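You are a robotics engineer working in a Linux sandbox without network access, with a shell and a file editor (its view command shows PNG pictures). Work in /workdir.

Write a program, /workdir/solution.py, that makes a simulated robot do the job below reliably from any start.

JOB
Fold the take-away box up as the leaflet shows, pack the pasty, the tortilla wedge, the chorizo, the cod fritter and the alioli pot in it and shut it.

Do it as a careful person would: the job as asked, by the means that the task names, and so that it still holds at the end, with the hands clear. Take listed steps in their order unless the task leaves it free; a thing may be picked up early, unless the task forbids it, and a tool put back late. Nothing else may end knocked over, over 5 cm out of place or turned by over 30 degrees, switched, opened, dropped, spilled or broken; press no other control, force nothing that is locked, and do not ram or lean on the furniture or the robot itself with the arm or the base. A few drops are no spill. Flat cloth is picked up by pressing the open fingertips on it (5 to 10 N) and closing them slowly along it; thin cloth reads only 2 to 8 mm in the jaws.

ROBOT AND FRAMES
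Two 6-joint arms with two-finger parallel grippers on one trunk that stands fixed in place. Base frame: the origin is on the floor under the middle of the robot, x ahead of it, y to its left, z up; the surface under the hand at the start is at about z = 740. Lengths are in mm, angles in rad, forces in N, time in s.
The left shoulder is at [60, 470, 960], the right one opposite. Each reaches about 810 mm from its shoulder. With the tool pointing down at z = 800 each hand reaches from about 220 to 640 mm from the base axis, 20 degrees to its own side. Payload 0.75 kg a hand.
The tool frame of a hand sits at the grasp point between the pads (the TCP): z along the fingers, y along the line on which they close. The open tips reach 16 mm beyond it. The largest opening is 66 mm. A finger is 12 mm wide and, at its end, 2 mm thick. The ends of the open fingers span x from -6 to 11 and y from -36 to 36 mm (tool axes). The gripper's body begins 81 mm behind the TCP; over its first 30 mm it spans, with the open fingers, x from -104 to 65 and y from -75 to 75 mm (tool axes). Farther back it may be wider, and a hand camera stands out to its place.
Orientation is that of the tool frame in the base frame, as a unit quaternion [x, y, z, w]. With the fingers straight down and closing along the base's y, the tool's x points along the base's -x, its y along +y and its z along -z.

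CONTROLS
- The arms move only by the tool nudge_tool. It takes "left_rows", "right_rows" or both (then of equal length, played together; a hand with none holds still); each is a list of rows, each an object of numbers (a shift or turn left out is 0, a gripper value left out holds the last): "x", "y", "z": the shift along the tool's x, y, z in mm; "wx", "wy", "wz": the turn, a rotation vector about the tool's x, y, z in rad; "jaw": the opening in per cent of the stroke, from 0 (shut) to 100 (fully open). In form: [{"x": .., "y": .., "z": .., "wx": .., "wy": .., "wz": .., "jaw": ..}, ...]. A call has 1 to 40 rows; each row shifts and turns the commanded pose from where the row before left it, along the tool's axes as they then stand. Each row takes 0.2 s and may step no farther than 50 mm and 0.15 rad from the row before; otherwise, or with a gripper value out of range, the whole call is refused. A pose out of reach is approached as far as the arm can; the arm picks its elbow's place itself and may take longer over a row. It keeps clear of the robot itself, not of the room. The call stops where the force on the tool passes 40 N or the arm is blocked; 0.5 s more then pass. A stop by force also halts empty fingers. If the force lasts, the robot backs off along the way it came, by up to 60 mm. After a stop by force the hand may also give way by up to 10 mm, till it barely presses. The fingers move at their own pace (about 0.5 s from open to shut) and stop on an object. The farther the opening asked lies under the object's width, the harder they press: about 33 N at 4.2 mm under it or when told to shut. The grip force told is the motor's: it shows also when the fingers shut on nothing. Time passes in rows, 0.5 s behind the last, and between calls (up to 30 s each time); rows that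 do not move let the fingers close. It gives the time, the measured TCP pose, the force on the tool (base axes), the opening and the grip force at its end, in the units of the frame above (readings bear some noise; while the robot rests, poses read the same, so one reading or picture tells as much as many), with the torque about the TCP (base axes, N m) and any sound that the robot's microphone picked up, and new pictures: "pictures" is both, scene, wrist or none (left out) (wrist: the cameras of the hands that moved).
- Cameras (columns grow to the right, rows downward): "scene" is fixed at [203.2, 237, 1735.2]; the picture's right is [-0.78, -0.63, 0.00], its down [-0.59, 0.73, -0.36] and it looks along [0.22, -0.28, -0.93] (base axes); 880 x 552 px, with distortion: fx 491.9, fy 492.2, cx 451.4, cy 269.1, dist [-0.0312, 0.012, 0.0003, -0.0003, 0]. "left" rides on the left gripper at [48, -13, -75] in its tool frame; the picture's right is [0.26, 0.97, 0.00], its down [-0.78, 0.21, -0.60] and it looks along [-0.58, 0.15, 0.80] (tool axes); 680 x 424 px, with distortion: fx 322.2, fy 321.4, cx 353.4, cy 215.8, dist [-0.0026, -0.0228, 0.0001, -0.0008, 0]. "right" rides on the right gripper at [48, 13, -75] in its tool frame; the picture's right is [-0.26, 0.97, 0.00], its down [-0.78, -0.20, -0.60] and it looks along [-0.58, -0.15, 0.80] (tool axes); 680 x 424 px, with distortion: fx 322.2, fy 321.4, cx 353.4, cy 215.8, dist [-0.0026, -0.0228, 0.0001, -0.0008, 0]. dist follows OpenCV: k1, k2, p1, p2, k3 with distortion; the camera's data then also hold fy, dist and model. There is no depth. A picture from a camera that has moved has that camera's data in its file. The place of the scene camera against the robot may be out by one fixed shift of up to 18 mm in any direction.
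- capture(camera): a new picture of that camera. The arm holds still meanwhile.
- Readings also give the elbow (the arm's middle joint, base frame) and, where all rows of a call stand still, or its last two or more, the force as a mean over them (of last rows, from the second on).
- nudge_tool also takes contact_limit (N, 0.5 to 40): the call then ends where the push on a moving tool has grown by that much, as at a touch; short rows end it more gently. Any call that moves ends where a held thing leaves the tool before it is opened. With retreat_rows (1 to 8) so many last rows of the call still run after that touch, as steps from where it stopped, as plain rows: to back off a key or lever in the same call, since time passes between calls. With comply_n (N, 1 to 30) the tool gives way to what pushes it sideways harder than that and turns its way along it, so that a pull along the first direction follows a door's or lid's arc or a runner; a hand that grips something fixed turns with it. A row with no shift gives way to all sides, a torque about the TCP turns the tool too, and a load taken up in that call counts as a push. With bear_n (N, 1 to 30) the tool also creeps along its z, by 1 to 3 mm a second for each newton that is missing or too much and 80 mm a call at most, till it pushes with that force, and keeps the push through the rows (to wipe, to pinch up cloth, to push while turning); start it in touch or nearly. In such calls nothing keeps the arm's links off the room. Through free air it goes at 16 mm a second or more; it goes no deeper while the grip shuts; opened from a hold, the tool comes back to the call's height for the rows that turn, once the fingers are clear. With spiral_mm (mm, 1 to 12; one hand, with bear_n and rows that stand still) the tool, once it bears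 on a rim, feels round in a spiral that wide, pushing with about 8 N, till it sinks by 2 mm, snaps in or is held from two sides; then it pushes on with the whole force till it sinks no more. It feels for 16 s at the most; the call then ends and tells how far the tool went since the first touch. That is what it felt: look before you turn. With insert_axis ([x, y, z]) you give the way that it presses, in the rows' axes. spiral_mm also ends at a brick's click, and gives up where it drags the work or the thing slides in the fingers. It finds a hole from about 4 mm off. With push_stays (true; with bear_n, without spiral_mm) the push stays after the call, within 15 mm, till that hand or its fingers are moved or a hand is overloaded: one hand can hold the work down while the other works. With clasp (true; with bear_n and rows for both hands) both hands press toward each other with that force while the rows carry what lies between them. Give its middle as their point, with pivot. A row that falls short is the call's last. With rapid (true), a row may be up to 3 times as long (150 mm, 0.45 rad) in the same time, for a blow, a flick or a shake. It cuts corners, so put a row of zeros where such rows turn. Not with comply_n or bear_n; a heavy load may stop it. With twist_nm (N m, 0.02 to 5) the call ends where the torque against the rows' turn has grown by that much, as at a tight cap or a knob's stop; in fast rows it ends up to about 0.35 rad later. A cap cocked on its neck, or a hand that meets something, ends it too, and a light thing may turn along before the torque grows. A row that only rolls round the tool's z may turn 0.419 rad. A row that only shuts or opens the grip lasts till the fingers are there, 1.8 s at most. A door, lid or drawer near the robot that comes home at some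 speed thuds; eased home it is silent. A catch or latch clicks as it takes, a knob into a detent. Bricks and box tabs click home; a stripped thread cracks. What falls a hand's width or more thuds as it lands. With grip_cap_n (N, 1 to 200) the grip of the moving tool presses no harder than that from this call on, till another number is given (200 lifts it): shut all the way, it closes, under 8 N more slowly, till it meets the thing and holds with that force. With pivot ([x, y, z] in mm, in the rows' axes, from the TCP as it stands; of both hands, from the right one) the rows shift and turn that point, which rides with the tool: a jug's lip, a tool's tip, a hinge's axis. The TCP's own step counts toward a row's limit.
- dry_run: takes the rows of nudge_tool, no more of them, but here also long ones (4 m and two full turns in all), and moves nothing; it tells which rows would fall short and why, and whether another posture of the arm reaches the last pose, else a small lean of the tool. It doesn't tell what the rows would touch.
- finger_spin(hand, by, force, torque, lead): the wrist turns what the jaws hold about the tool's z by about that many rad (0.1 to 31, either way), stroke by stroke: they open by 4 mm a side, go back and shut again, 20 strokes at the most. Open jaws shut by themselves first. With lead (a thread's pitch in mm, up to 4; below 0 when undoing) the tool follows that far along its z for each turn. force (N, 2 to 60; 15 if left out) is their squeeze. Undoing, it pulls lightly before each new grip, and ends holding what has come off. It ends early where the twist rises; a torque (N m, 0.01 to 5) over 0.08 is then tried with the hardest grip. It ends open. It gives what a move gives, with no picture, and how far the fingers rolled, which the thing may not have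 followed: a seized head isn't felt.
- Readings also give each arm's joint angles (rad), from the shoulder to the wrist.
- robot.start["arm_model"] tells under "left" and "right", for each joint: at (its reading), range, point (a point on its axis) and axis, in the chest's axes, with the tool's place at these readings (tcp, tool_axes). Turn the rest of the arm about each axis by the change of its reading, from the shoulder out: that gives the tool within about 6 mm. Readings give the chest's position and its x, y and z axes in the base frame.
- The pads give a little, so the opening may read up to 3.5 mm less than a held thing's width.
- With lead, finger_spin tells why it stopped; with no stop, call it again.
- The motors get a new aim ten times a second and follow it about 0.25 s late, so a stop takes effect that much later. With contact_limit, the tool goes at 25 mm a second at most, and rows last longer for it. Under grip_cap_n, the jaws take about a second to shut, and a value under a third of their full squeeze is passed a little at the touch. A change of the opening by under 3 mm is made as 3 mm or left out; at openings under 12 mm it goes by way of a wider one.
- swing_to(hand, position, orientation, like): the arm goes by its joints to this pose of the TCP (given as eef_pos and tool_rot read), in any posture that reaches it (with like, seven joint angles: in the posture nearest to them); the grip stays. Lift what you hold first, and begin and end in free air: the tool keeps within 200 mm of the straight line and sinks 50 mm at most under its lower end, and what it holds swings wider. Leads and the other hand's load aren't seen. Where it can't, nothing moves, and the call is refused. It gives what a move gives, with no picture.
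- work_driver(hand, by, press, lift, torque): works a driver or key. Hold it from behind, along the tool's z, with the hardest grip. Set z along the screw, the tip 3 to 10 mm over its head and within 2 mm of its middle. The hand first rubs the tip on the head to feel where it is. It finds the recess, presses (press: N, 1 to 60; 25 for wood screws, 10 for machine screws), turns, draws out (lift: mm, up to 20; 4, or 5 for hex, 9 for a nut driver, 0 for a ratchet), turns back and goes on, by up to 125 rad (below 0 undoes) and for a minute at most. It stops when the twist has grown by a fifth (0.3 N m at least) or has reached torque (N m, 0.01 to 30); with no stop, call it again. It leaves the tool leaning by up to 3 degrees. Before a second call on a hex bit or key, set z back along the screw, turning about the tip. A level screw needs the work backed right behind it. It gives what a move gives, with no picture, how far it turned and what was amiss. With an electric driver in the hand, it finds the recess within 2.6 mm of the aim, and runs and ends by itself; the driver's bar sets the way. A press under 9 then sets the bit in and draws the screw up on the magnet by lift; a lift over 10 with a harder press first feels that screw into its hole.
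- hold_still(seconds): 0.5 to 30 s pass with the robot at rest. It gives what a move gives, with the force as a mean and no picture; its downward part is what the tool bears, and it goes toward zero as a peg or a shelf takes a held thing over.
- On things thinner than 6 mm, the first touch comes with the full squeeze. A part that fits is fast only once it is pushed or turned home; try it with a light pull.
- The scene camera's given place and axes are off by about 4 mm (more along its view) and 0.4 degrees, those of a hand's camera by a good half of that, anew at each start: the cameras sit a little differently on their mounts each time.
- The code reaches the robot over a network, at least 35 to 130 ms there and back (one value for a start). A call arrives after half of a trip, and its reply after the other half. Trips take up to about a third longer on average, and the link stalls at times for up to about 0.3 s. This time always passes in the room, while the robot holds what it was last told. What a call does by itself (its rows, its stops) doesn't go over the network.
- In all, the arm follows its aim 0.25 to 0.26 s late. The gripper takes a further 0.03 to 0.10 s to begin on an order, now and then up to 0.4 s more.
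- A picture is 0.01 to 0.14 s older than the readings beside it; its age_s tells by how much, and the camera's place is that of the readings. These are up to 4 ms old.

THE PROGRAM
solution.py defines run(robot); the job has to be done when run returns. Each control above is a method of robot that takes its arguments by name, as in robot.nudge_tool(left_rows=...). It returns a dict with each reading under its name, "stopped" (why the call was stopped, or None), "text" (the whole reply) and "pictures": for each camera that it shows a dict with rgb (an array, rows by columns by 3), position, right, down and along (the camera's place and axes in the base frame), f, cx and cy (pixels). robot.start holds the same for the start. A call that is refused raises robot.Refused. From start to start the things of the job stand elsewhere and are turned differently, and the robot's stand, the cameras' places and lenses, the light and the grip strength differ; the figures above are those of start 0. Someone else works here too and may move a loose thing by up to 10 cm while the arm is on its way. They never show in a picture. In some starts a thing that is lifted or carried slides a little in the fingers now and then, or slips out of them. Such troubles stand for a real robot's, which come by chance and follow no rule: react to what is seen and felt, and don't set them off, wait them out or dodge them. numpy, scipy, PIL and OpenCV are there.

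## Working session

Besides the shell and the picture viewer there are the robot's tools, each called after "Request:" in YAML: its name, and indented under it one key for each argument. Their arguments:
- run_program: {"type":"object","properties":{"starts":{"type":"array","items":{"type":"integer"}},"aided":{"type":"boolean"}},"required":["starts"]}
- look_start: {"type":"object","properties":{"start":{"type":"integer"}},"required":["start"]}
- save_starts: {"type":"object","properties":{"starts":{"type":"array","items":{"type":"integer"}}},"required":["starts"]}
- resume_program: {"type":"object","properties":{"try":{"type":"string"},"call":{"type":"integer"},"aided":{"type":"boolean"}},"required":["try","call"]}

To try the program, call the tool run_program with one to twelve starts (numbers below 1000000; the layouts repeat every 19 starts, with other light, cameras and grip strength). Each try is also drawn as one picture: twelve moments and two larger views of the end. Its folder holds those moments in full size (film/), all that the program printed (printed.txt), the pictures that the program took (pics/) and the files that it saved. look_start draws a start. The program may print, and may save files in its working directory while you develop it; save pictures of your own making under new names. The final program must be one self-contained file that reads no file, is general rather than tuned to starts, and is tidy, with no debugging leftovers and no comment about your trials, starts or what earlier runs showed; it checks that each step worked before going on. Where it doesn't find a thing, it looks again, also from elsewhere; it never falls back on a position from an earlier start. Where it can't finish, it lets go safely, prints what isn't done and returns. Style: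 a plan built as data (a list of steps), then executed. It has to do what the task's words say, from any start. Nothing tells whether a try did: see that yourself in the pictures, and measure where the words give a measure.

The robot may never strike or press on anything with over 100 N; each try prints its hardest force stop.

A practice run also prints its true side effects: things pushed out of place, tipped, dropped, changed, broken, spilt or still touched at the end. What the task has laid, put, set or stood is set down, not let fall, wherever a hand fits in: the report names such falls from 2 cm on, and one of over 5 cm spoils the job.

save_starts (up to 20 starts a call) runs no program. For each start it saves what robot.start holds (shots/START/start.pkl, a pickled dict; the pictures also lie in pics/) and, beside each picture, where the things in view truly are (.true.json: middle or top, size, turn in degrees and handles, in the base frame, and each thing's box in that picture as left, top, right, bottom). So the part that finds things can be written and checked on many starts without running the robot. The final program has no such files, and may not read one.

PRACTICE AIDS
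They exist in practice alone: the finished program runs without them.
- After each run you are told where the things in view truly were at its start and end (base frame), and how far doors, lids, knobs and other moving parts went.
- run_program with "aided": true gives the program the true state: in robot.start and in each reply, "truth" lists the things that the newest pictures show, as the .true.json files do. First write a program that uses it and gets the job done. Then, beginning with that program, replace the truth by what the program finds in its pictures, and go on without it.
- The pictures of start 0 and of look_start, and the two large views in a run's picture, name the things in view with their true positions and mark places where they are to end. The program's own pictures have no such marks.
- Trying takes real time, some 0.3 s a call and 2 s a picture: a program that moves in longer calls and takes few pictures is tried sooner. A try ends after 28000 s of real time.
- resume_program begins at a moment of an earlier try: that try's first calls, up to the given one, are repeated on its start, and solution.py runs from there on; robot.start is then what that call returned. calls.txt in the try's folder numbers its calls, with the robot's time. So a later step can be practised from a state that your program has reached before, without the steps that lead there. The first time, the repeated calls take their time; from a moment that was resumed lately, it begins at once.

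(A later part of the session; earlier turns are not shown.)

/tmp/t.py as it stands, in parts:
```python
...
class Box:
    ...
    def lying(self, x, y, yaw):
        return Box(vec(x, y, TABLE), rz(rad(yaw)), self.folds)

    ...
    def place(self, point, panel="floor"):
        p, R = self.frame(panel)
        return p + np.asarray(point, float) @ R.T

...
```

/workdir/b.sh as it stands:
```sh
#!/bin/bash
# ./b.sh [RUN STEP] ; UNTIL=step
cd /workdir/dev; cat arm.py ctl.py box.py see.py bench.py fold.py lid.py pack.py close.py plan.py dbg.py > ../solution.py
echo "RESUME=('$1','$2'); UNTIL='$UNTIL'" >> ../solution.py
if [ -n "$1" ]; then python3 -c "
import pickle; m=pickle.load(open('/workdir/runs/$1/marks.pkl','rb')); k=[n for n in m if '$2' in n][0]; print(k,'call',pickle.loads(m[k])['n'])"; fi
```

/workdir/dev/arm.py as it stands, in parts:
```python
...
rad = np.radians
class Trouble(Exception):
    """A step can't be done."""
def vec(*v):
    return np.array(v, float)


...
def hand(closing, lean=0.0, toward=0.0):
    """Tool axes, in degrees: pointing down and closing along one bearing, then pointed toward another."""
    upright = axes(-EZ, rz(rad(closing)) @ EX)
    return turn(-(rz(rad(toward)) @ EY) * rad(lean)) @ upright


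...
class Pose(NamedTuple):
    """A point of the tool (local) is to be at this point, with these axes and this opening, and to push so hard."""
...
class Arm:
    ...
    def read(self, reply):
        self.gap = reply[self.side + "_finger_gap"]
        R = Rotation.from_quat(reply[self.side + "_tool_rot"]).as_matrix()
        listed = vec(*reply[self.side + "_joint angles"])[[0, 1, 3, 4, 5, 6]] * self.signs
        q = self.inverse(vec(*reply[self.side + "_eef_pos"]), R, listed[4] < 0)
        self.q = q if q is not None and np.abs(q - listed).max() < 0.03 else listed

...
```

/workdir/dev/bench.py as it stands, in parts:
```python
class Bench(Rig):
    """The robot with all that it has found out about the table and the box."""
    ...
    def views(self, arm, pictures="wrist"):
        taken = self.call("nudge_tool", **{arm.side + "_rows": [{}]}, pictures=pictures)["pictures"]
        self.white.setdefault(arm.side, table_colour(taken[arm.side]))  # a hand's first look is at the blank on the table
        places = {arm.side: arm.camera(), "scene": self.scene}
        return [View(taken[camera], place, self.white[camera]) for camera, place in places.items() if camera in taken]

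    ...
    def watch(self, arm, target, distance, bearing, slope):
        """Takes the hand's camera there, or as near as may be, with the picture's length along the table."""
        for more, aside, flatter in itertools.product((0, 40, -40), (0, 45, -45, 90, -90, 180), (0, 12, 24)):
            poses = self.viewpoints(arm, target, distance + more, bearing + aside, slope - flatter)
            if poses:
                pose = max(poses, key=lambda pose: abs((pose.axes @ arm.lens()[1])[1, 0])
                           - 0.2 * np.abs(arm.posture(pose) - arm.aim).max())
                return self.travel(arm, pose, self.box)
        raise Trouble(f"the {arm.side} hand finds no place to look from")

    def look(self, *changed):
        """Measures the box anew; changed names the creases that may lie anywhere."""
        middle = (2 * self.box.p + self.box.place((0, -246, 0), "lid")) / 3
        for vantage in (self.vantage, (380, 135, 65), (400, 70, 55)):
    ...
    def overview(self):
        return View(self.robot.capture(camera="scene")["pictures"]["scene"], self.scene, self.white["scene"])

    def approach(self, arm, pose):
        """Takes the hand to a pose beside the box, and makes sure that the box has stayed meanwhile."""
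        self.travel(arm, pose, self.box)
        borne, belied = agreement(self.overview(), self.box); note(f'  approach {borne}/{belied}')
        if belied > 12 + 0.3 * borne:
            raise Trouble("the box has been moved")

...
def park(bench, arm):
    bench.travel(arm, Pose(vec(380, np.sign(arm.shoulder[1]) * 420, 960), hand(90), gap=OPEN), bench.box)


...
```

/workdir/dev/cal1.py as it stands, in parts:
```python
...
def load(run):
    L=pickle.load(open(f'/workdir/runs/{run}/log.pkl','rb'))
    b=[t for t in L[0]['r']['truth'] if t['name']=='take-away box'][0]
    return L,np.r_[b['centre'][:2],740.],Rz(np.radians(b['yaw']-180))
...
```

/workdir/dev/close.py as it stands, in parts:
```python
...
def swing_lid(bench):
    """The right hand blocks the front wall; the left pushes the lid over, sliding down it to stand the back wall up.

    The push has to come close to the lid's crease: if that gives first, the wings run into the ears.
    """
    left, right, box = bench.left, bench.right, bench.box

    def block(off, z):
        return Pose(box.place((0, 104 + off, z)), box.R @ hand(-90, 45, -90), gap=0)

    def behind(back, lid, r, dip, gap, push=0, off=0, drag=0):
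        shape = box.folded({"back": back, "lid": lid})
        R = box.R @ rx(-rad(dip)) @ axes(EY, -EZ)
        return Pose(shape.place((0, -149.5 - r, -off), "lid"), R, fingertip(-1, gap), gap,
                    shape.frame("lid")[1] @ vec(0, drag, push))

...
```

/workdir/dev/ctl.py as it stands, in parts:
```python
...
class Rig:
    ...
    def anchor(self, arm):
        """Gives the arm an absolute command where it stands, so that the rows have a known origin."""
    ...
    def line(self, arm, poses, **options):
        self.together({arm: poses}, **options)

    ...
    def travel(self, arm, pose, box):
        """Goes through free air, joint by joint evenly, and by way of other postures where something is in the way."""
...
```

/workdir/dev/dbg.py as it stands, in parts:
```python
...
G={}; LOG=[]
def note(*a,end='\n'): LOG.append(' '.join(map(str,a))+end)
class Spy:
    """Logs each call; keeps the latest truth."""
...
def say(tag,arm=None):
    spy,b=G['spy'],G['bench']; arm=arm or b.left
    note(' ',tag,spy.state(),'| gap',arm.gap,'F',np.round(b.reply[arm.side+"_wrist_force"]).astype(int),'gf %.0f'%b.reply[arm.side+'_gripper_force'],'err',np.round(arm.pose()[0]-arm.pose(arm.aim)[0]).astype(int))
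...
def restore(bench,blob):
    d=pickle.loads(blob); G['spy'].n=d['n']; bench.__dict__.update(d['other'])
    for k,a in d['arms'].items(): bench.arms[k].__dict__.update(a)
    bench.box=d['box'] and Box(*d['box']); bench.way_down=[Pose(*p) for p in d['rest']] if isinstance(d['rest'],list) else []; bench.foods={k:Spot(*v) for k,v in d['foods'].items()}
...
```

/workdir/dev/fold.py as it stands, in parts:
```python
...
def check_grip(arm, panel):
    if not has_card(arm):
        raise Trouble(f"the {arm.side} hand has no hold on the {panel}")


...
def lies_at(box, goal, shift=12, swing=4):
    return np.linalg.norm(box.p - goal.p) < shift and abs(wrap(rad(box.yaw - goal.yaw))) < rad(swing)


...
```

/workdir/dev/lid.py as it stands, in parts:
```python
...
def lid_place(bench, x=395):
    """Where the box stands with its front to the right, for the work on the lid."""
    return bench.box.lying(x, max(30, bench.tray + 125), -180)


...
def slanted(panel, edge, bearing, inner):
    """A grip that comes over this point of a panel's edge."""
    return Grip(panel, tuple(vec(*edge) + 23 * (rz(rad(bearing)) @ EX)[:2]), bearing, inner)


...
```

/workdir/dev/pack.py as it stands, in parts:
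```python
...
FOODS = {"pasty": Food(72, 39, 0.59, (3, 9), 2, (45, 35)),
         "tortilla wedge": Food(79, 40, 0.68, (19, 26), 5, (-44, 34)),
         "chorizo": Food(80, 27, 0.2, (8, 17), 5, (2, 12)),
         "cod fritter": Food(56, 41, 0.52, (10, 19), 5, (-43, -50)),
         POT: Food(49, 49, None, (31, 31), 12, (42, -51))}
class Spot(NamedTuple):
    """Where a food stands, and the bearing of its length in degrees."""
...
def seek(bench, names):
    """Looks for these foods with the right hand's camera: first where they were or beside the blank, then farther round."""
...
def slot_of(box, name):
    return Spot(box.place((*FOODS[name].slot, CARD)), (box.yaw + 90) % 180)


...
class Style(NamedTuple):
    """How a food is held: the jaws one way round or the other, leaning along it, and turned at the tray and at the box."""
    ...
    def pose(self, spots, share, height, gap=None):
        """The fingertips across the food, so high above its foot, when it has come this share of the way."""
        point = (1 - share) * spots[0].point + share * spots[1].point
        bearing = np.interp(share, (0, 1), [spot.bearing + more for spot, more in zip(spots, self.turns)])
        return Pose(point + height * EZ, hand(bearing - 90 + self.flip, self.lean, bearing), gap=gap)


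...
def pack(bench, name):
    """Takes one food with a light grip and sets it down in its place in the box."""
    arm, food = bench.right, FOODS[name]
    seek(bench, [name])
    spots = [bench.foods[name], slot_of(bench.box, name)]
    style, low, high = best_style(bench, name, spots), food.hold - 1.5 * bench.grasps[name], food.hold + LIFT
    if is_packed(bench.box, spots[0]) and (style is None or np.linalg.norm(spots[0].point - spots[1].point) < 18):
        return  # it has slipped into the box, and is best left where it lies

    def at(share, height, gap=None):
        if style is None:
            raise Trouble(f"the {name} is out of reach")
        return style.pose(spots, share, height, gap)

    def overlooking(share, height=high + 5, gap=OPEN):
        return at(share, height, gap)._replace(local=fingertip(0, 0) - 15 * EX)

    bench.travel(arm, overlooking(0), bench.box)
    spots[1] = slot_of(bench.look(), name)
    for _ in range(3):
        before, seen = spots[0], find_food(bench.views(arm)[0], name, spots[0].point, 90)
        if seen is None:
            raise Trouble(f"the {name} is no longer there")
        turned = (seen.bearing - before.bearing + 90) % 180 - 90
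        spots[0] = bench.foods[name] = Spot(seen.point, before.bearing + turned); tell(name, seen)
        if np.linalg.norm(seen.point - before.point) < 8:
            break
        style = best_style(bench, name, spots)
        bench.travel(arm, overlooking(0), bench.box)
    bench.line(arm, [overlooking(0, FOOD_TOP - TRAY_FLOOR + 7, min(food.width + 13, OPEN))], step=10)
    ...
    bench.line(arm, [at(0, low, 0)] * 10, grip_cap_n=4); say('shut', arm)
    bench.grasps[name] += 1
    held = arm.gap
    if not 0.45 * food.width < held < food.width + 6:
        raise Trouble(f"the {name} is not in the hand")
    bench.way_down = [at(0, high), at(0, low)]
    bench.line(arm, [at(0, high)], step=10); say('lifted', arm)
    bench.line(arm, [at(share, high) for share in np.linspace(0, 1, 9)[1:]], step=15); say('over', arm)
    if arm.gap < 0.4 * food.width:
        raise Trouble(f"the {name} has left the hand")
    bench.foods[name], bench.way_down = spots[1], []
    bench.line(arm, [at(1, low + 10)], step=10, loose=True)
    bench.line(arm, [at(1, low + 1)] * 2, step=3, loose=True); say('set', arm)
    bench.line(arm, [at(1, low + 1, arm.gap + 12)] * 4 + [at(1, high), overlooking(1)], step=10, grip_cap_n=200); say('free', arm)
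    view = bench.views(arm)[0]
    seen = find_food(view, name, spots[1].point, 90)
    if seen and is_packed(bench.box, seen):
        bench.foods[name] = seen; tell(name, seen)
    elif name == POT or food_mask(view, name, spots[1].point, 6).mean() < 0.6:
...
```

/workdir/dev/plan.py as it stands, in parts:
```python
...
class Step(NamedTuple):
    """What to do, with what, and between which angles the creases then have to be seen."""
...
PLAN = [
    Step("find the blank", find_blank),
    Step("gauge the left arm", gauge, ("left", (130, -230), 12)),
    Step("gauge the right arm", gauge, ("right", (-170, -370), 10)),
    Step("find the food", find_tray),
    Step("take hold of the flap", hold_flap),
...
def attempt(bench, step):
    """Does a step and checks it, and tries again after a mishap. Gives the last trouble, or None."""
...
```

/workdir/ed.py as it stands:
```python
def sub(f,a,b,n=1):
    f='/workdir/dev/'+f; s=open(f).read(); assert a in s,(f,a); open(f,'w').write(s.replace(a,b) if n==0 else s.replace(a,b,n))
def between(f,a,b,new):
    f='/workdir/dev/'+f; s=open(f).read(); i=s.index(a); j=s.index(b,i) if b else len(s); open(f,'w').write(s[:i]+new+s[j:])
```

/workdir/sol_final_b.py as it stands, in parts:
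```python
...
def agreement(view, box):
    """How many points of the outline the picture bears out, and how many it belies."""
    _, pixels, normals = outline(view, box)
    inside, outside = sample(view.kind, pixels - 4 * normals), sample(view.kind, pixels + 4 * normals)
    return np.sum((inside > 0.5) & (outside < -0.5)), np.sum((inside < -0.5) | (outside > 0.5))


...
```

View /workdir/runs/109_start320/film.png

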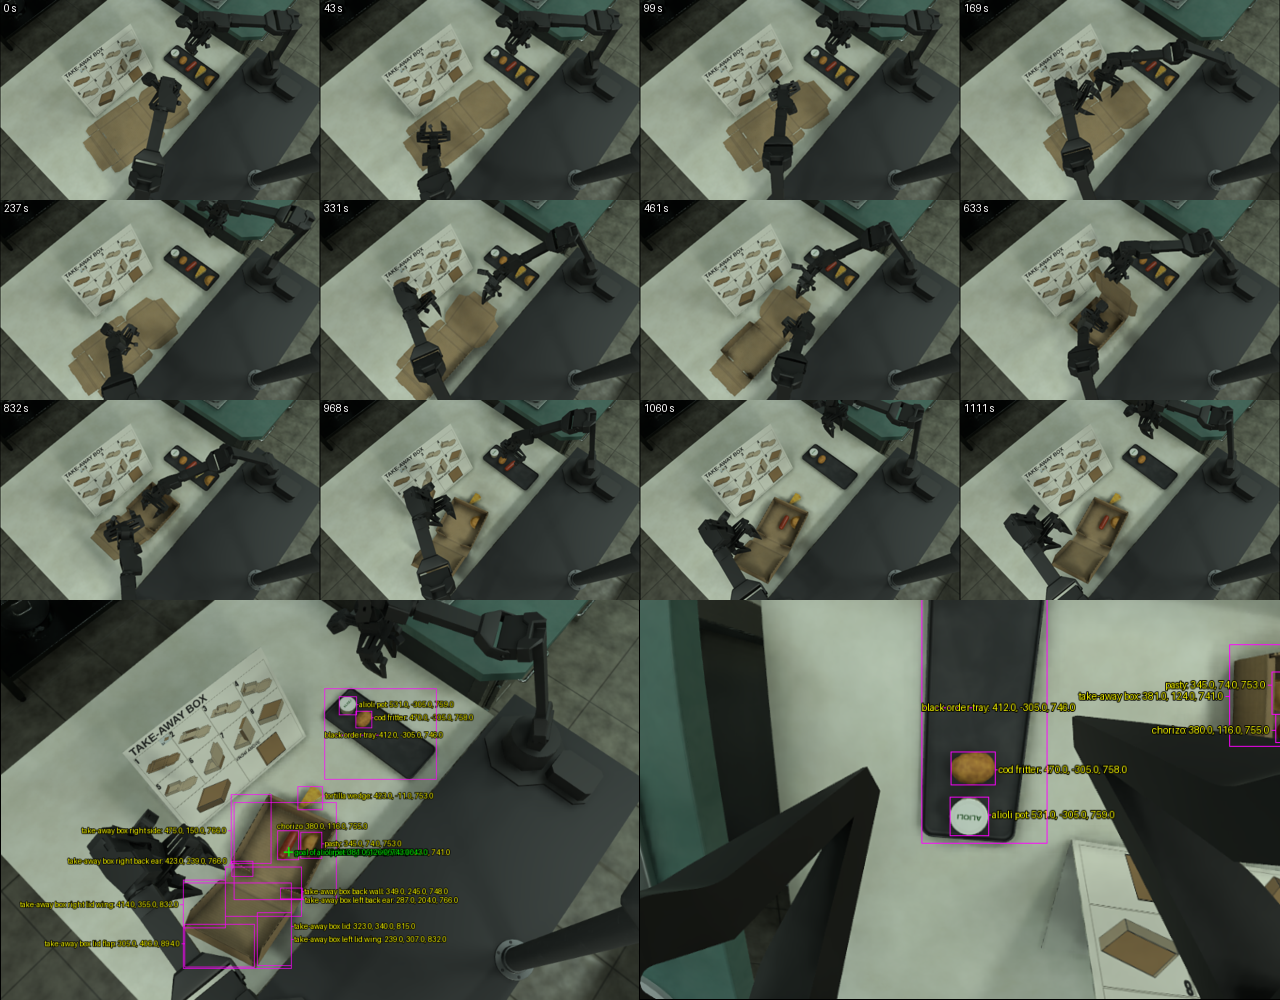

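```bash
cd /workdir; python3 - <<'EOF'
import pickle,glob,numpy as np
L=pickle.load(open('/workdir/runs/109_start320/log.pkl','rb'))
for i in range(10,16):
    n,k,r=L[i]
    print(i+322,r.get('right_eef_pos'),r.get('right_finger_gap'),[(t['centre'],t['yaw'],t['tilt']) for t in r.get('truth',[]) if 'tortilla' in t['name']])
print('at the end of the carry: height of middle above its lifted height, tilt')
for run in sorted(glob.glob('/workdir/runs/108_start3*'))+sorted(glob.glob('/workdir/runs/094_start*'))+sorted(glob.glob('/workdir/runs/086_start*'))+sorted(glob.glob('/workdir/runs/085_start*')):
    L=pickle.load(open(run+'/log.pkl','rb')); out=[]
    for name in ('pasty','tortilla wedge','chorizo','cod fritter','alioli pot'):
        rows=[(t['centre'][2]-r['right_eef_pos'][2],t['tilt']) for n,k,r in L for t in r.get('truth',[]) if t['name']==name and t['centre'][2]>775 and 'right_eef_pos' in r and 'right_rows' in k]
        if len(rows)>1 and (abs(rows[1][0]-rows[0][0])>3 or max(x[1] for x in rows)>6): out.append(f"{name[:5]} {[(round(a),b) for a,b in rows]}")
    if out: print(run[14:],*out)
EOF
sed -n '/^def turn_round/,/^def fold_wing/p;/^def draw_near/,$p' dev/lid.py; grep -n "^def " dev/lid.py
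```

```text
332 [347.3, -307.6, 765.1] 29.8 [([347.0, -304.0, 757.0], -89.0, 0)]
333 [345.7, -308.9, 821.7] 29.6 [([345.0, -306.0, 814.0], -89.0, 0)]
334 [422.2, -11.8, 822.0] 29.9 [([423.0, -19.0, 795.0], -91.0, 36)]
335 [422.3, -12.2, 774.9] 29.8 [([423.0, -11.0, 753.0], -92.0, 0)]
336 [422.1, -10.7, 768.5] 29.1 [([423.0, -12.0, 753.0], -92.0, 0)]
337 [422.8, -29.3, 825.6] 66.0 [([423.0, -11.0, 753.0], -92.0, 0)]
at the end of the carry: height of middle above its lifted height, tilt
108_start329 chori [(-3, 4), (0, 4)] aliol [(-8, 0), (-4, 1)]
094_start203 chori [(-1, 9), (0, 9)] aliol [(-13, 0), (-6, 0)]
094_start215 torti [(0, 0), (6, 9), (8, 9)] aliol [(-9, 0), (-6, 0)]
094_start235 cod f [(-3, 1), (-6, 1)]
086_start44 pasty [(-5, 0), (-2, 0)] aliol [(-6, 1), (-2, 1)]
086_start45 cod f [(-2, 1), (-6, 1)]
086_start49 cod f [(-4, 1), (0, 1)]
086_start56 aliol [(-6, 1), (-2, 1)]
085_start20 chori [(-5, 8), (-4, 8)]
085_start9 chori [(-4, 10), (-3, 14)]
def turn_round(bench):
    """Turns the box by a side wall, the lid passing on the robot's side, till its front faces the food."""
    arm, box, goal = bench.left, bench.box, lid_place(bench)

    def at(b, z, gap=None):
        return Pose(b.place((97, -45, z)), b.R @ hand(180), gap=gap)

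    start = (box.yaw - 90) % -360 + 90
    turned = goal.p[0], max(goal.p[1], min(box.p[1], 110)), -180
    way = [box.lying(x + (440 - x) * np.sin(rad(yaw)) ** 2, y, yaw) for x, y, yaw in np.linspace((*box.p[:2], start), turned, 25)]
    bench.approach(arm, at(box, 90, 40))
    bench.line(arm, [at(box, 24)], step=15)
    bench.line(arm, [at(box, 24, 0)] * 3, grip_cap_n=200); say('shut')
    check_grip(arm, "side")
    for part in np.array_split(np.array(way + [goal]), 4):
        bench.line(arm, [at(b, 27) for b in part])
        bench.box = part[-1]
    bench.line(arm, [at(goal, 24)] + [at(goal, 24, 40)] * 3 + [at(goal, 95)], step=15); say('free')
    bench.vantage = 400, 100, 68
    if not lies_at(bench.look("lid"), goal, 20, 8):
        raise Trouble("the box has not come round")


def slanted(panel, edge, bearing, inner):
    """A grip that comes over this point of a panel's edge."""
    return Grip(panel, tuple(vec(*edge) + 23 * (rz(rad(bearing)) @ EX)[:2]), bearing, inner)


def fold_on_lid(bench, choices):
    """Folds a wing or the flap by the grip and to the angle, of those given, that suit the left arm best."""
    arm = bench.left
    pin(bench, bench.right)
    box = bench.look()

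    def merit(choice):
        grip, top = choice
        poses = [grip.pose(box, back=45)] + [grip.pose(box.folded({grip.panel: a})) for a in steps(0, top, by=10)]
        return min(bench.ease(arm, poses), 1) + top / 25

    grip, top = max(choices, key=merit); note('ease %.1f' % (merit((grip, top)) - top / 25), grip, top)
    first, rest = box.folds.get(grip.panel, 0), 0.55 * top

    def at(angle, **options):
        return grip.pose(box.folded({grip.panel: angle}), **options)

    bench.travel(arm, at(first, back=45, gap=50), box)
    bench.line(arm, [at(first)], step=15)
    bench.line(arm, [at(first, gap=0)] * 3); say('shut')
    check_grip(arm, grip.panel)
    bench.line(arm, [at(a) for a in steps(first, top)], step=30); say('over')
    bench.call("hold_still", seconds=3)
    bench.line(arm, [at(a) for a in steps(top, rest + 8, by=6)] + [at(rest + 4, gap=30), at(rest), at(rest, back=50)],
               step=30, loose=True); say('free')
    bench.box = box.folded({grip.panel: rest})


def fold_wing(bench, wing, sign):
def draw_near(bench):
    """Takes the pinned box along over the table, to where the right hand reaches all of it."""
    arm, goal = bench.right, lid_place(bench, 370)
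    pin(bench, arm)
    pose = riding(arm, bench.box)
    beyond = goal.lying(*(goal.p + 8 * unit(goal.p - bench.box.p))[:2], goal.yaw)
    bench.line(arm, [pose(beyond, 0.7 * arm.push)], step=10)
    bench.box = goal
    bench.lift_off(arm)
    park(bench, arm)
    if not lies_at(bench.look(), goal, 22, 8):
        raise Trouble("the box has not come along")
5:def pin(bench, arm):
13:def raise_back(bench):
33:def lid_place(bench, x=395):
38:def turn_round(bench):
61:def slanted(panel, edge, bearing, inner):
66:def fold_on_lid(bench, choices):
94:def fold_wing(bench, wing, sign):
98:def fold_flap(bench):
103:def nip_wing(bench, wing, sign):
128:def draw_near(bench):
```

```bash
cd /workdir; sed -n '33,37p' dev/lid.py; grep -n "def lies_at" -A4 dev/*.py | head -8; python3 - <<'EOF'
from ed import *
between('lid.py','def turn_round(bench):','def slanted(','''def take_by_side(bench, way):
    """The left hand takes the box by a side wall through these places on the table."""
    arm, goal = bench.left, way[-1]

    def at(box, z, gap=None):
        return Pose(box.place((97, -45, z)), box.R @ hand(180), gap=gap)

    bench.approach(arm, at(bench.box, 90, 34))
    bench.line(arm, [at(bench.box, 24)], step=15)
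    bench.line(arm, [at(bench.box, 24, 0)] * 3, grip_cap_n=200); say('shut')
    check_grip(arm, "side")
    for part in np.array_split(np.array(way), 4):
        bench.line(arm, [at(box, 27) for box in part])
        bench.box = part[-1]
    bench.line(arm, [at(goal, 24)] + [at(goal, 24, 34)] * 3 + [at(goal, 95)], step=15); say('free')


def turn_round(bench):
    """Turns the box, the lid passing on the robot's side, till its front faces the food."""
    box, goal = bench.box, lid_place(bench)
    start = (box.yaw - 90) % -360 + 90
    turned = goal.p[0], max(goal.p[1], min(box.p[1], 110)), -180
    way = [box.lying(x + (440 - x) * np.sin(rad(yaw)) ** 2, y, yaw) for x, y, yaw in np.linspace((*box.p[:2], start), turned, 25)]
    take_by_side(bench, way + [goal])
    bench.vantage = 400, 100, 68
    if not lies_at(bench.look("lid"), goal, 20, 8):
        raise Trouble("the box has not come round")


def is_astray(bench):
    return not lies_at(bench.box, lid_place(bench, 370), 32, 11)


def put_back(bench):
    """Takes the open box to its place for packing again, if it has been moved from there."""
    if is_astray(bench) and bench.box.folds["back"] < 35:
        box, goal = bench.box, lid_place(bench, 376)
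        park(bench, bench.right)
        take_by_side(bench, [box.lying(*place) for place in np.linspace((*box.p[:2], box.yaw % 360), (*goal.p[:2], 180), 8)])
        bench.look()


''')
sub('bench.py','''        self.travel(arm, pose, self.box)
        borne, belied = agreement(self.overview(), self.box); note(f'  approach {borne}/{belied}')
''','''        self.travel(arm, pose, self.box)
        self.check_stayed([self.overview()])

    def check_stayed(self, views):
        borne, belied = np.sum([agreement(view, self.box) for view in views], 0); note(f'  approach {borne}/{belied}')
''')
sub('pack.py','''    arm, food = bench.right, FOODS[name]
    seek(bench, [name])
''','''    arm, food = bench.right, FOODS[name]
    put_back(bench)
    seek(bench, [name])
''')
sub('pack.py','''    spots[1] = slot_of(bench.look(), name)
''','''    spots[1] = slot_of(bench.look(), name)
    if is_astray(bench):
        raise Trouble("the box has been moved")
''')
sub('pack.py','''    if arm.gap < 0.4 * food.width:
        raise Trouble(f"the {name} has left the hand")
''','''    bench.check_stayed(bench.views(bench.left, "both"))
    if arm.gap < 0.4 * food.width:
        raise Trouble(f"the {name} has left the hand")
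''')
sub('close.py','''    left, right, box = bench.left, bench.right, bench.box

    def astride_flap''','''    put_back(bench)
    left, right, box = bench.left, bench.right, bench.box

    def astride_flap''')
EOF
./b.sh 108_start320 "pack the tortilla"
```

```text
def lid_place(bench, x=395):
    """Where the box stands with its front to the right, for the work on the lid."""
    return bench.box.lying(x, max(30, bench.tray + 125), -180)


dev/fold.py:77:def lies_at(box, goal, shift=12, swing=4):
dev/fold.py-78-    return np.linalg.norm(box.p - goal.p) < shift and abs(wrap(rad(box.yaw - goal.yaw))) < rad(swing)
dev/fold.py-79-
dev/fold.py-80-
dev/fold.py-81-def slide(bench):
pack the tortilla wedge call 321
```

Request:
resume_program:
  try: "108_start320"
  call: 321
  aided: true

```text
start 320: the program ran to its end; ended at 1158 s after 106 calls; force stops 0; side effects: none; picture: runs/110_start320/film.png
truly, at the start (base frame, mm): take-away box middle [420.0, 213.0, 741.0], turned 169.0 degrees; pasty middle [278.0, -305.0, 754.0], turned -86.0 degrees; take-away box inside top [419.0, 212.0, 743.0], turned 169.0 degrees; tortilla wedge middle [340.0, -305.0, 757.0], turned -90.0 degrees; chorizo middle [402.0, -305.0, 756.0], turned -96.0 degrees; cod fritter middle [460.0, -305.0, 758.0], turned -82.0 degrees; alioli pot middle [522.0, -305.0, 759.0], turned -90.0 degrees; take-away box right back ear middle [278.0, 113.0, 741.0], turned to 0.0 degrees (shut 90.0, open 0.0); take-away box right lid wing middle [265.0, -11.0, 741.0], turned to 0.0 degrees (shut 90.0, open 0.0); take-away box back wall middle [396.0, 90.0, 741.0], turned to -0.0 degrees (shut 90.0, open 0.0); take-away box lid middle [374.0, -29.0, 741.0], turned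 to 0.0 degrees (shut 90.0, open 0.0); black order tray middle [400.0, -305.0, 746.0], turned -90.0 degrees; take-away box lid flap middle [353.0, -143.0, 741.0], turned to 0.0 degrees (shut 90.0, open 0.0); take-away box right side middle [301.0, 236.0, 741.0], turned to 0.0 degrees (shut 90.0, open 0.0); take-away box left lid wing middle [483.0, -52.0, 741.0], turned to 0.0 degrees (shut 90.0, open 0.0); take-away box left back ear middle [515.0, 68.0, 741.0], turned to 0.0 degrees (shut 90.0, open 0.0)
truly, at the end (base frame, mm): take-away box inside top [377.0, 22.0, 743.0], turned -2.0 degrees; black order tray middle [405.0, -305.0, 746.0], turned -90.0 degrees; take-away box back wall middle [381.0, 122.0, 766.0], turned to 88.8 degrees (shut 90.0, open 0.0); take-away box lid middle [377.0, 26.0, 786.0], turned to 93.2 degrees (shut 90.0, open 0.0); take-away box left lid wing middle [287.0, 27.0, 767.0], turned to 95.3 degrees (shut 90.0, open 0.0); take-away box left side middle [280.0, 23.0, 766.0], turned to 89.5 degrees (shut 90.0, open 0.0); take-away box right lid wing middle [469.0, 20.0, 767.0], turned to 90.2 degrees (shut 90.0, open 0.0); take-away box right side middle [474.0, 16.0, 766.0], turned to 89.5 degrees (shut 90.0, open 0.0); take-away box wall top middle [373.0, -79.0, 790.0], turned to 80.6 degrees (shut 90.0, open 0.0); take-away box inner wall middle [373.0, -75.0, 767.0], turned to 98.4 degrees (shut 90.0, open 0.0); take-away box lid flap middle [374.0, -71.0, 763.0], turned to 86.9 degrees (shut 90.0, open 0.0); take-away box front wall middle [373.0, -82.0, 766.0], turned to 89.5 degrees (shut 90.0, open 0.0); box leaflet middle [673.0, 43.0, 873.0], turned -94.0 degrees
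truly, parts that move: take-away box right back ear turns from 90 (shut) to 0 (open) degrees: 0 at the start, 0 to 92.7 on the way, 91.4 at the end; take-away box right lid wing turns from 90 (shut) to 0 (open) degrees: 0 at the start, 0 to 90.4 on the way, 90.2 at the end; take-away box back wall turns from 90 (shut) to 0 (open) degrees: -0 at the start, -0 to 90.5 on the way, 88.8 at the end; take-away box lid turns from 90 (shut) to 0 (open) degrees: 0 at the start, 0 to 93.2 on the way, 93.2 at the end; take-away box lid flap turns from 90 (shut) to 0 (open) degrees: 0 at the start, 0 to 102.8 on the way, 86.9 at the end; take-away box right side turns from 90 (shut) to 0 (open) degrees: 0 at the start, 0 to 89.5 on the way, 89.5 at the end; take-away box left lid wing turns from 90 (shut) to 0 (open) degrees: 0 at the start, 0 to 96 on the way, 95.3 at the end; take-away box left back ear turns from 90 (shut) to 0 (open) degrees: 0 at the start, 0 to 92.7 on the way, 91.4 at the end
ALL DONE
real 341 s
```

```bash
cd /workdir; sed 's/blob [^;]*; *//g; s/ \(front\|flap\|rim\|liner\)=.*| gap/ | gap/; s/ back=[0-9].*$//' runs/110_start320/log.txt | grep -E "==|approach|over|lifted|TROUBLE" | cut -c1-120 | head -24; python3 - <<'EOF'
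import pickle
L=pickle.load(open('/workdir/runs/110_start320/log.pkl','rb'))
for i in range(10,17):
    n,k,r=L[i]
    print(i+322,r.get('right_eef_pos'),r.get('right_finger_gap'),[(t['centre'],t['yaw'],t['tilt']) for t in r.get('truth',[]) if 'tortilla' in t['name']])
EOF
```

```text
== pack the tortilla wedge #321 t=0 real=0
  lifted #333 box [382, 20, 741] y-182 t0 | gap 29.9 F [ 0  0 -6] gf 5 err [ 0  0 -2]
  over #334 box [382, 20, 741] y-182 t0 ns=89 | gap 29.9 F [ -9 -10   1] gf 5 err [-2  1 -2]
  approach 323/0
== pack the chorizo #339 t=953 real=57
  lifted #351 box [382, 20, 741] y-182 t0 | gap 26.2 F [ 2  0 -6] gf 4 err [ 0 -1 -1]
  over #352 box [382, 20, 741] y-182 t0 | gap 26.2 F [ -9 -12  -1] gf 4 err [-4 -1 -1]
  approach 323/0
== pack the cod fritter #357 t=992 real=110
  lifted #369 box [382, 20, 741] y-182 t0 | gap 32.1 F [ 0  0 -7] gf 5 err [ 1 -2 -1]
  over #370 box [382, 20, 741] y-182 t0 nbe=88 ns=89
  approach 303/0
== pack the alioli pot #375 t=1033 real=162
  lifted #388 box [382, 20, 741] y-182 t0 | gap 44.9 F [ 1  0 -7] gf 3 err [-1  1 -2]
  over #389 box [382, 20, 741] y-182 t0 fbe=82 fs=89
  approach 307/0
== shut the box #394 t=1077 real=215
  approach 179/0
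332 [346.7, -308.4, 764.8] 29.9 [([346.0, -304.0, 757.0], -89.0, 0)]
333 [345.1, -309.0, 821.2] 29.9 [([345.0, -305.0, 813.0], -89.0, 0)]
334 [421.5, -11.2, 821.3] 29.9 [([422.0, -8.0, 813.0], -91.0, 0)]
335 [421.8, -10.9, 821.6] 29.9 [([423.0, -8.0, 813.0], -91.0, 0)]
336 [419.5, -13.4, 770.8] 29.9 [([420.0, -11.0, 762.0], -91.0, 1)]
337 [419.8, -12.6, 764.0] 29.9 [([420.0, -10.0, 756.0], -92.0, 0)]
338 [422.6, -27.9, 824.8] 65.8 [([420.0, -10.0, 756.0], -92.0, 0)]
```

```bash
cd /workdir/dev; cat > e23.py <<'EOF'
def run(robot):
    spy=G['spy']=Spy(robot); r=robot.start
    spy.start=pickle.load(open('/workdir/shots/0/start.pkl','rb')); bench=G['bench']=Bench(spy)
    restore(bench,pickle.load(open('/workdir/runs/108_start320/marks.pkl','rb'))['pack the tortilla wedge']); bench.reply=r
    name='tortilla wedge'; first=[True]
    def do(bench):
        if first and first.pop():
            bench.check_stayed(bench.views(bench.left,'both')); raise Trouble('it has left the hand')
        pack(bench,name)
    try:
        for arm in bench.arms.values(): arm.read(r)
        for arm in bench.arms.values(): bench.anchor(arm)
        spots=[Spot(vec(346.2,-310.4,744),91),slot_of(bench.box,name)]; bench.foods[name]=spots[0]; bench.grasps[name]=1
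        bench.way_down=[Style(180,10,(0,0)).pose(spots,0,h) for h in (63,5)]
        for step in [Step('pack the tortilla',do)]+PLAN[-4:]:
            note('==',step.name)
            if attempt(bench,step): print('GAVE UP'); break
        else: print('ALL DONE')
    except Exception: print(traceback.format_exc()[-400:])
    finally: open('log.txt','w').write(''.join(LOG)); pickle.dump(spy.log,open('log.pkl','wb'))
EOF
cat arm.py ctl.py box.py see.py bench.py fold.py lid.py pack.py close.py plan.py dbg.py e23.py > ../solution.py
```

```text
(no output)
```

Request:
resume_program:
  try: "109_start320"
  call: 334
  aided: true

```text
start 320: the program ran to its end; ended at 1205 s after 122 calls; force stops 0; side effects: none; picture: runs/111_start320/film.png
truly, at the start (base frame, mm): take-away box middle [420.0, 213.0, 741.0], turned 169.0 degrees; pasty middle [278.0, -305.0, 754.0], turned -86.0 degrees; take-away box inside top [419.0, 212.0, 743.0], turned 169.0 degrees; tortilla wedge middle [340.0, -305.0, 757.0], turned -90.0 degrees; chorizo middle [402.0, -305.0, 756.0], turned -96.0 degrees; cod fritter middle [460.0, -305.0, 758.0], turned -82.0 degrees; alioli pot middle [522.0, -305.0, 759.0], turned -90.0 degrees; take-away box right back ear middle [278.0, 113.0, 741.0], turned to 0.0 degrees (shut 90.0, open 0.0); take-away box right lid wing middle [265.0, -11.0, 741.0], turned to 0.0 degrees (shut 90.0, open 0.0); take-away box back wall middle [396.0, 90.0, 741.0], turned to -0.0 degrees (shut 90.0, open 0.0); take-away box lid middle [374.0, -29.0, 741.0], turned to 0.0 degrees (shut 90.0, open 0.0); black order tray middle [400.0, -305.0, 746.0], turned -90.0 degrees; take-away box lid flap middle [353.0, -143.0, 741.0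], turned to 0.0 degrees (shut 90.0, open 0.0); take-away box right side middle [301.0, 236.0, 741.0], turned to 0.0 degrees (shut 90.0, open 0.0); take-away box left lid wing middle [483.0, -52.0, 741.0], turned to 0.0 degrees (shut 90.0, open 0.0); take-away box left back ear middle [515.0, 68.0, 741.0], turned to 0.0 degrees (shut 90.0, open 0.0)
truly, at the end (base frame, mm): take-away box inside top [382.0, 21.0, 743.0], turned -2.0 degrees; black order tray middle [405.0, -305.0, 746.0], turned -90.0 degrees; take-away box back wall middle [385.0, 121.0, 766.0], turned to 88.6 degrees (shut 90.0, open 0.0); take-away box lid middle [382.0, 25.0, 786.0], turned to 93.3 degrees (shut 90.0, open 0.0); take-away box left lid wing middle [292.0, 25.0, 767.0], turned to 95.3 degrees (shut 90.0, open 0.0); take-away box left side middle [285.0, 22.0, 766.0], turned to 89.5 degrees (shut 90.0, open 0.0); take-away box right lid wing middle [474.0, 20.0, 767.0], turned to 90.4 degrees (shut 90.0, open 0.0); take-away box right side middle [479.0, 16.0, 766.0], turned to 89.5 degrees (shut 90.0, open 0.0); take-away box wall top middle [379.0, -80.0, 790.0], turned to 80.6 degrees (shut 90.0, open 0.0); take-away box inner wall middle [379.0, -76.0, 767.0], turned to 98.4 degrees (shut 90.0, open 0.0); take-away box front wall middle [379.0, -83.0, 766.0], turned to 89.5 degrees (shut 90.0, open 0.0); box leaflet middle [673.0, 43.0, 873.0], turned -94.0 degrees
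truly, parts that move: take-away box right back ear turns from 90 (shut) to 0 (open) degrees: 0 at the start, 0 to 91.2 on the way, 91.1 at the end; take-away box right lid wing turns from 90 (shut) to 0 (open) degrees: 0 at the start, 0 to 90.4 on the way, 90.4 at the end; take-away box back wall turns from 90 (shut) to 0 (open) degrees: -0 at the start, -0 to 90.5 on the way, 88.6 at the end; take-away box lid turns from 90 (shut) to 0 (open) degrees: 0 at the start, 0 to 93.3 on the way, 93.3 at the end; take-away box lid flap turns from 90 (shut) to 0 (open) degrees: 0 at the start, 0 to 101.2 on the way, 86.7 at the end; take-away box right side turns from 90 (shut) to 0 (open) degrees: 0 at the start, 0 to 89.5 on the way, 89.5 at the end; take-away box left lid wing turns from 90 (shut) to 0 (open) degrees: 0 at the start, 0 to 96 on the way, 95.3 at the end; take-away box left back ear turns from 90 (shut) to 0 (open) degrees: 0 at the start, 0 to 91.2 on the way, 91.1 at the end
Trying to pack the tortilla: it has left the hand.
ALL DONE
```

Request:
resume_program:
  try: "108_start320"
  call: 334
  aided: true

```text
start 320: the program ran to its end; ended at 1210 s after 123 calls; force stops 0; side effects: none; picture: runs/112_start320/film.png
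truly, at the start (base frame, mm): take-away box middle [420.0, 213.0, 741.0], turned 169.0 degrees; pasty middle [278.0, -305.0, 754.0], turned -86.0 degrees; take-away box inside top [419.0, 212.0, 743.0], turned 169.0 degrees; tortilla wedge middle [340.0, -305.0, 757.0], turned -90.0 degrees; chorizo middle [402.0, -305.0, 756.0], turned -96.0 degrees; cod fritter middle [460.0, -305.0, 758.0], turned -82.0 degrees; alioli pot middle [522.0, -305.0, 759.0], turned -90.0 degrees; take-away box right back ear middle [278.0, 113.0, 741.0], turned to 0.0 degrees (shut 90.0, open 0.0); take-away box right lid wing middle [265.0, -11.0, 741.0], turned to 0.0 degrees (shut 90.0, open 0.0); take-away box back wall middle [396.0, 90.0, 741.0], turned to -0.0 degrees (shut 90.0, open 0.0); take-away box lid middle [374.0, -29.0, 741.0], turned to 0.0 degrees (shut 90.0, open 0.0); black order tray middle [400.0, -305.0, 746.0], turned -90.0 degrees; take-away box lid flap middle [353.0, -143.0, 741.0], turned to 0.0 degrees (shut 90.0, open 0.0); take-away box right side middle [301.0, 236.0, 741.0], turned to 0.0 degrees (shut 90.0, open 0.0); take-away box left lid wing middle [483.0, -52.0, 741.0], turned to 0.0 degrees (shut 90.0, open 0.0); take-away box left back ear middle [515.0, 68.0, 741.0], turned to 0.0 degrees (shut 90.0, open 0.0)
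truly, at the end (base frame, mm): take-away box inside top [378.0, 22.0, 743.0], turned -2.0 degrees; black order tray middle [406.0, -305.0, 746.0], turned -90.0 degrees; take-away box back wall middle [381.0, 122.0, 766.0], turned to 88.9 degrees (shut 90.0, open 0.0); take-away box lid middle [378.0, 26.0, 786.0], turned to 93.0 degrees (shut 90.0, open 0.0); take-away box left lid wing middle [288.0, 26.0, 767.0], turned to 95.3 degrees (shut 90.0, open 0.0); take-away box left side middle [281.0, 23.0, 766.0], turned to 89.5 degrees (shut 90.0, open 0.0); take-away box right lid wing middle [470.0, 20.0, 767.0], turned to 90.2 degrees (shut 90.0, open 0.0); take-away box right side middle [475.0, 17.0, 766.0], turned to 89.5 degrees (shut 90.0, open 0.0); take-away box wall top middle [375.0, -78.0, 790.0], turned to 80.6 degrees (shut 90.0, open 0.0); take-away box inner wall middle [375.0, -75.0, 767.0], turned to 98.4 degrees (shut 90.0, open 0.0); take-away box lid flap middle [375.0, -71.0, 763.0], turned to 87.1 degrees (shut 90.0, open 0.0); take-away box front wall middle [375.0, -82.0, 766.0], turned to 89.5 degrees (shut 90.0, open 0.0); box leaflet middle [673.0, 43.0, 873.0], turned -94.0 degrees
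truly, parts that move: take-away box right back ear turns from 90 (shut) to 0 (open) degrees: 0 at the start, 0 to 91.6 on the way, 91.4 at the end; take-away box right lid wing turns from 90 (shut) to 0 (open) degrees: 0 at the start, 0 to 90.4 on the way, 90.2 at the end; take-away box back wall turns from 90 (shut) to 0 (open) degrees: -0 at the start, -0 to 90.5 on the way, 88.9 at the end; take-away box lid turns from 90 (shut) to 0 (open) degrees: 0 at the start, 0 to 93 on the way, 93 at the end; take-away box lid flap turns from 90 (shut) to 0 (open) degrees: 0 at the start, 0 to 100.9 on the way, 87.1 at the end; take-away box right side turns from 90 (shut) to 0 (open) degrees: 0 at the start, 0 to 89.5 on the way, 89.5 at the end; take-away box left lid wing turns from 90 (shut) to 0 (open) degrees: 0 at the start, 0 to 96 on the way, 95.3 at the end; take-away box left back ear turns from 90 (shut) to 0 (open) degrees: 0 at the start, 0 to 91.7 on the way, 91.4 at the end
Trying to pack the tortilla: it has left the hand.
ALL DONE
```

```bash
cd /workdir; for r in 111 112; do sed 's/blob [^;]*; *//g; s/ \(front\|flap\|rim\|liner\)=.*| gap/ | gap/; s/ back=[0-9].*$//' runs/${r}_start320/log.txt | sed '/== pack the chorizo/,$d' | cut -c1-130 | head -22; done; python3 - <<'EOF'
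import pickle
for run in (111,112):
  L=pickle.load(open(f'/workdir/runs/{run}_start320/log.pkl','rb'))
  n,k,r=L[0]
  print(r.get('right_eef_pos'),r.get('right_finger_gap'),[(t['name'],t['centre'],t['yaw'],t['tilt']) for t in r.get('truth',[]) if 'tortilla' in t['name'] or t['name']=='take-away box'])
EOF
sed -n '/^def agreement/,/^def /p' dev/see.py
```

```text
== pack the tortilla
  approach 320/0
TROUBLE it has left the hand
  look #337 364/0 [380.4  21.4] 178.8 d [-1.6  1.4] 0.8
food tortilla wedge [ 346.7 -325.3] 90 d [ 1.7 -7.3] 0 z 757
Style(flip=180, lean=10, turns=(0, 0)) 0.8427140648539788
  look #342 392/0 [380.4  21.1] 178.7 d [-1.6  1.1] 0.7
food tortilla wedge [ 346.6 -324.9] 91 d [ 1.6 -6.9] 1 z 757
close tortilla wedge [0.4 0.6 0. ]
  down #347 box [382, 20, 741] y-182 t0 | gap 53.4 F [-5 -1  3] gf 0 err [-1  0  0]
  shut #348 box [382, 20, 741] y-182 t0 | gap 30.3 F [-4 -2  2] gf 4 err [1 2 0]
  lifted #349 box [382, 20, 741] y-182 t0 | gap 30.3 F [ 0  0 -6] gf 5 err [-1  1  0]
  over #350 box [382, 20, 741] y-182 t0 ns=89 | gap 30.3 F [ -9 -10   1] gf 5 err [-1  2 -2]
  approach 329/0
  set #353 box [382, 20, 741] y-182 t0 ns=89 | gap 30.3 F [0 1 6] gf 5 err [-3  2 -2]
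  free #354 box [382, 20, 741] y-182 t0 | gap 66.0 F [10 12 -4] gf 0 err [ 1  0 -3]
food tortilla wedge [421.2 -14.6] 90 d [-0.8 -6.6] 1 z 756
== pack the tortilla
  approach 320/0
TROUBLE it has left the hand
  look #338 389/0 [380.5  21.6] 178.8 d [-1.5  1.6] 0.8
food tortilla wedge [ 347.7 -317. ] 90 d [ 2.7 -7. ] 0 z 757
Style(flip=180, lean=10, turns=(0, 0)) 0.8675520142875667
  look #343 393/0 [380.6  21.4] 178.8 d [-1.4  1.4] 0.8
food tortilla wedge [ 346.1 -315.9] 91 d [ 1.1 -5.9] 1 z 757
close tortilla wedge [0.4 0.4 0. ]
  down #348 box [382, 20, 741] y-182 t0 | gap 52.5 F [-3 -1  4] gf 0 err [ 0  2 -1]
  shut #349 box [382, 20, 741] y-182 t0 | gap 29.4 F [-2  0  2] gf 5 err [ 1  3 -2]
  lifted #350 box [382, 20, 741] y-182 t0 | gap 29.4 F [ 0  0 -7] gf 4 err [ 0  0 -1]
  over #351 box [382, 20, 741] y-182 t0 ns=89 | gap 29.4 F [ -8 -10   1] gf 5 err [-1  1  0]
  approach 326/0
  set #354 box [382, 20, 741] y-182 t0 ns=89 | gap 29.4 F [ -9 -11   5] gf 4 err [-4 -1 -3]
  free #355 box [383, 20, 741] y-182 t0 | gap 66.0 F [11 13 -3] gf 0 err [ 2 -2  0]
food tortilla wedge [419.8 -17.9] 90 d [-1.2 -6.9] 1 z 756
[420.4, -12.0, 814.0] 0.3 [('take-away box', [382.0, 20.0, 741.0], -2.0, 0), ('tortilla wedge', [345.0, -318.0, 757.0], -90.0, 0)]
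[421.7, -10.3, 822.1] 29.6 [('take-away box', [382.0, 20.0, 741.0], -2.0, 0), ('tortilla wedge', [422.0, -10.0, 812.0], -91.0, 2)]
def agreement(view, box):
    """How many points of the outline the picture bears out, and how many it belies."""
    _, pixels, normals = outline(view, box)
    inside, outside = sample(view.kind, pixels - 4 * normals), sample(view.kind, pixels + 4 * normals)
    return np.sum((inside > 0.5) & (outside < -0.5)), np.sum((inside < -0.5) | (outside > 0.5))


def search(views, box, reach):
```

```bash
cd /workdir/dev; cat > e24.py <<'EOF'
def run(robot):
    spy=G['spy']=Spy(robot); r=robot.start
    spy.start=pickle.load(open('/workdir/shots/0/start.pkl','rb')); bench=G['bench']=Bench(spy)
    restore(bench,pickle.load(open('/workdir/runs/108_start320/marks.pkl','rb'))['pack the tortilla wedge']); bench.reply=r
    name='tortilla wedge'; arm=bench.right
    def displace(dx,dy,dyaw):
        old=bench.box; park(bench,arm)
        take_by_side(bench,[old.lying(old.p[0]+dx*t,old.p[1]+dy*t,old.yaw+dyaw*t) for t in np.linspace(0,1,8)]); bench.look(); bench.box=old
    try:
        seek(bench,[name]); spots=[bench.foods[name],Spot(vec(365,-258,744),bench.foods[name].bearing+20)]; st=Style(180,10,(0,0))
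        bench.travel(arm,st.pose(spots,0,70,53),bench.box); bench.line(arm,[st.pose(spots,0,5)]*2,step=8); bench.line(arm,[st.pose(spots,0,5,0)]*10,grip_cap_n=4)
        bench.line(arm,[st.pose(spots,0,25),st.pose(spots,1,25),st.pose(spots,1,15)],step=8,loose=True); bench.line(arm,[st.pose(spots,1,15,48)]*4+[st.pose(spots,1,80)],grip_cap_n=200,loose=True); bench.grasps[name]=1
        for step,move in zip(PLAN[-5:],(None,(0,95,16),None,(70,30,-10),(10,70,-14))):
            note('==',step.name)
            if move: displace(*move)
            if attempt(bench,step): print('GAVE UP'); break
            if step.given==(name,): print([(t['centre'],t['tilt']) for n,k,r in spy.log[:14] for t in r.get('truth',[]) if name in t['name']][-1])
        else: print('ALL DONE')
    except Exception: print(traceback.format_exc()[-400:])
    finally: open('log.txt','w').write(''.join(LOG)); pickle.dump(spy.log,open('log.pkl','wb'))
EOF
cat arm.py ctl.py box.py see.py bench.py fold.py lid.py pack.py close.py plan.py dbg.py e24.py > ../solution.py
```

```text
(no output)
```

Request:
resume_program:
  try: "108_start320"
  call: 321
  aided: true

```text
start 320: the program ran to its end; ended at 1415 s after 237 calls; force stops 0; side effects: none; picture: runs/113_start320/film.png
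truly, at the start (base frame, mm): take-away box middle [420.0, 213.0, 741.0], turned 169.0 degrees; pasty middle [278.0, -305.0, 754.0], turned -86.0 degrees; take-away box inside top [419.0, 212.0, 743.0], turned 169.0 degrees; tortilla wedge middle [340.0, -305.0, 757.0], turned -90.0 degrees; chorizo middle [402.0, -305.0, 756.0], turned -96.0 degrees; cod fritter middle [460.0, -305.0, 758.0], turned -82.0 degrees; alioli pot middle [522.0, -305.0, 759.0], turned -90.0 degrees; take-away box right back ear middle [278.0, 113.0, 741.0], turned to 0.0 degrees (shut 90.0, open 0.0); take-away box right lid wing middle [265.0, -11.0, 741.0], turned to 0.0 degrees (shut 90.0, open 0.0); take-away box back wall middle [396.0, 90.0, 741.0], turned to -0.0 degrees (shut 90.0, open 0.0); take-away box lid middle [374.0, -29.0, 741.0], turned to 0.0 degrees (shut 90.0, open 0.0); black order tray middle [400.0, -305.0, 746.0], turned -90.0 degrees; take-away box lid flap middle [353.0, -143.0, 741.0], turned to 0.0 degrees (shut 90.0, open 0.0); take-away box right side middle [301.0, 236.0, 741.0], turned to 0.0 degrees (shut 90.0, open 0.0); take-away box left lid wing middle [483.0, -52.0, 741.0], turned to 0.0 degrees (shut 90.0, open 0.0); take-away box left back ear middle [515.0, 68.0, 741.0], turned to 0.0 degrees (shut 90.0, open 0.0)
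truly, at the end (base frame, mm): take-away box inside top [378.0, 34.0, 743.0], turned 0.0 degrees; black order tray middle [400.0, -306.0, 746.0], turned -89.0 degrees; take-away box back wall middle [378.0, 134.0, 766.0], turned to 89.0 degrees (shut 90.0, open 0.0); take-away box lid middle [378.0, 38.0, 786.0], turned to 92.9 degrees (shut 90.0, open 0.0); take-away box left lid wing middle [288.0, 35.0, 767.0], turned to 95.3 degrees (shut 90.0, open 0.0); take-away box left side middle [281.0, 32.0, 766.0], turned to 89.5 degrees (shut 90.0, open 0.0); take-away box right lid wing middle [470.0, 35.0, 767.0], turned to 90.2 degrees (shut 90.0, open 0.0); take-away box right side middle [475.0, 32.0, 766.0], turned to 89.5 degrees (shut 90.0, open 0.0); take-away box wall top middle [378.0, -67.0, 790.0], turned to 80.7 degrees (shut 90.0, open 0.0); take-away box inner wall middle [378.0, -63.0, 767.0], turned to 98.4 degrees (shut 90.0, open 0.0); take-away box lid flap middle [378.0, -59.0, 763.0], turned to 87.1 degrees (shut 90.0, open 0.0); take-away box front wall middle [378.0, -70.0, 766.0], turned to 89.5 degrees (shut 90.0, open 0.0); box leaflet middle [673.0, 43.0, 873.0], turned -94.0 degrees
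truly, parts that move: take-away box right back ear turns from 90 (shut) to 0 (open) degrees: 0 at the start, 0 to 92.1 on the way, 91.6 at the end; take-away box right lid wing turns from 90 (shut) to 0 (open) degrees: 0 at the start, 0 to 90.4 on the way, 90.2 at the end; take-away box back wall turns from 90 (shut) to 0 (open) degrees: -0 at the start, -0 to 90.5 on the way, 89 at the end; take-away box lid turns from 90 (shut) to 0 (open) degrees: 0 at the start, 0 to 92.9 on the way, 92.9 at the end; take-away box lid flap turns from 90 (shut) to 0 (open) degrees: 0 at the start, 0 to 102.9 on the way, 87.1 at the end; take-away box right side turns from 90 (shut) to 0 (open) degrees: 0 at the start, 0 to 89.5 on the way, 89.5 at the end; take-away box left lid wing turns from 90 (shut) to 0 (open) degrees: 0 at the start, 0 to 96 on the way, 95.3 at the end; take-away box left back ear turns from 90 (shut) to 0 (open) degrees: 0 at the start, 0 to 92.1 on the way, 91.5 at the end
([359.0, -252.0, 764.0], 10)
Trying to pack the chorizo: the box has been moved.
Trying to pack the alioli pot: the box has been moved.
Trying to shut the box: the box has been moved.
ALL DONE
```

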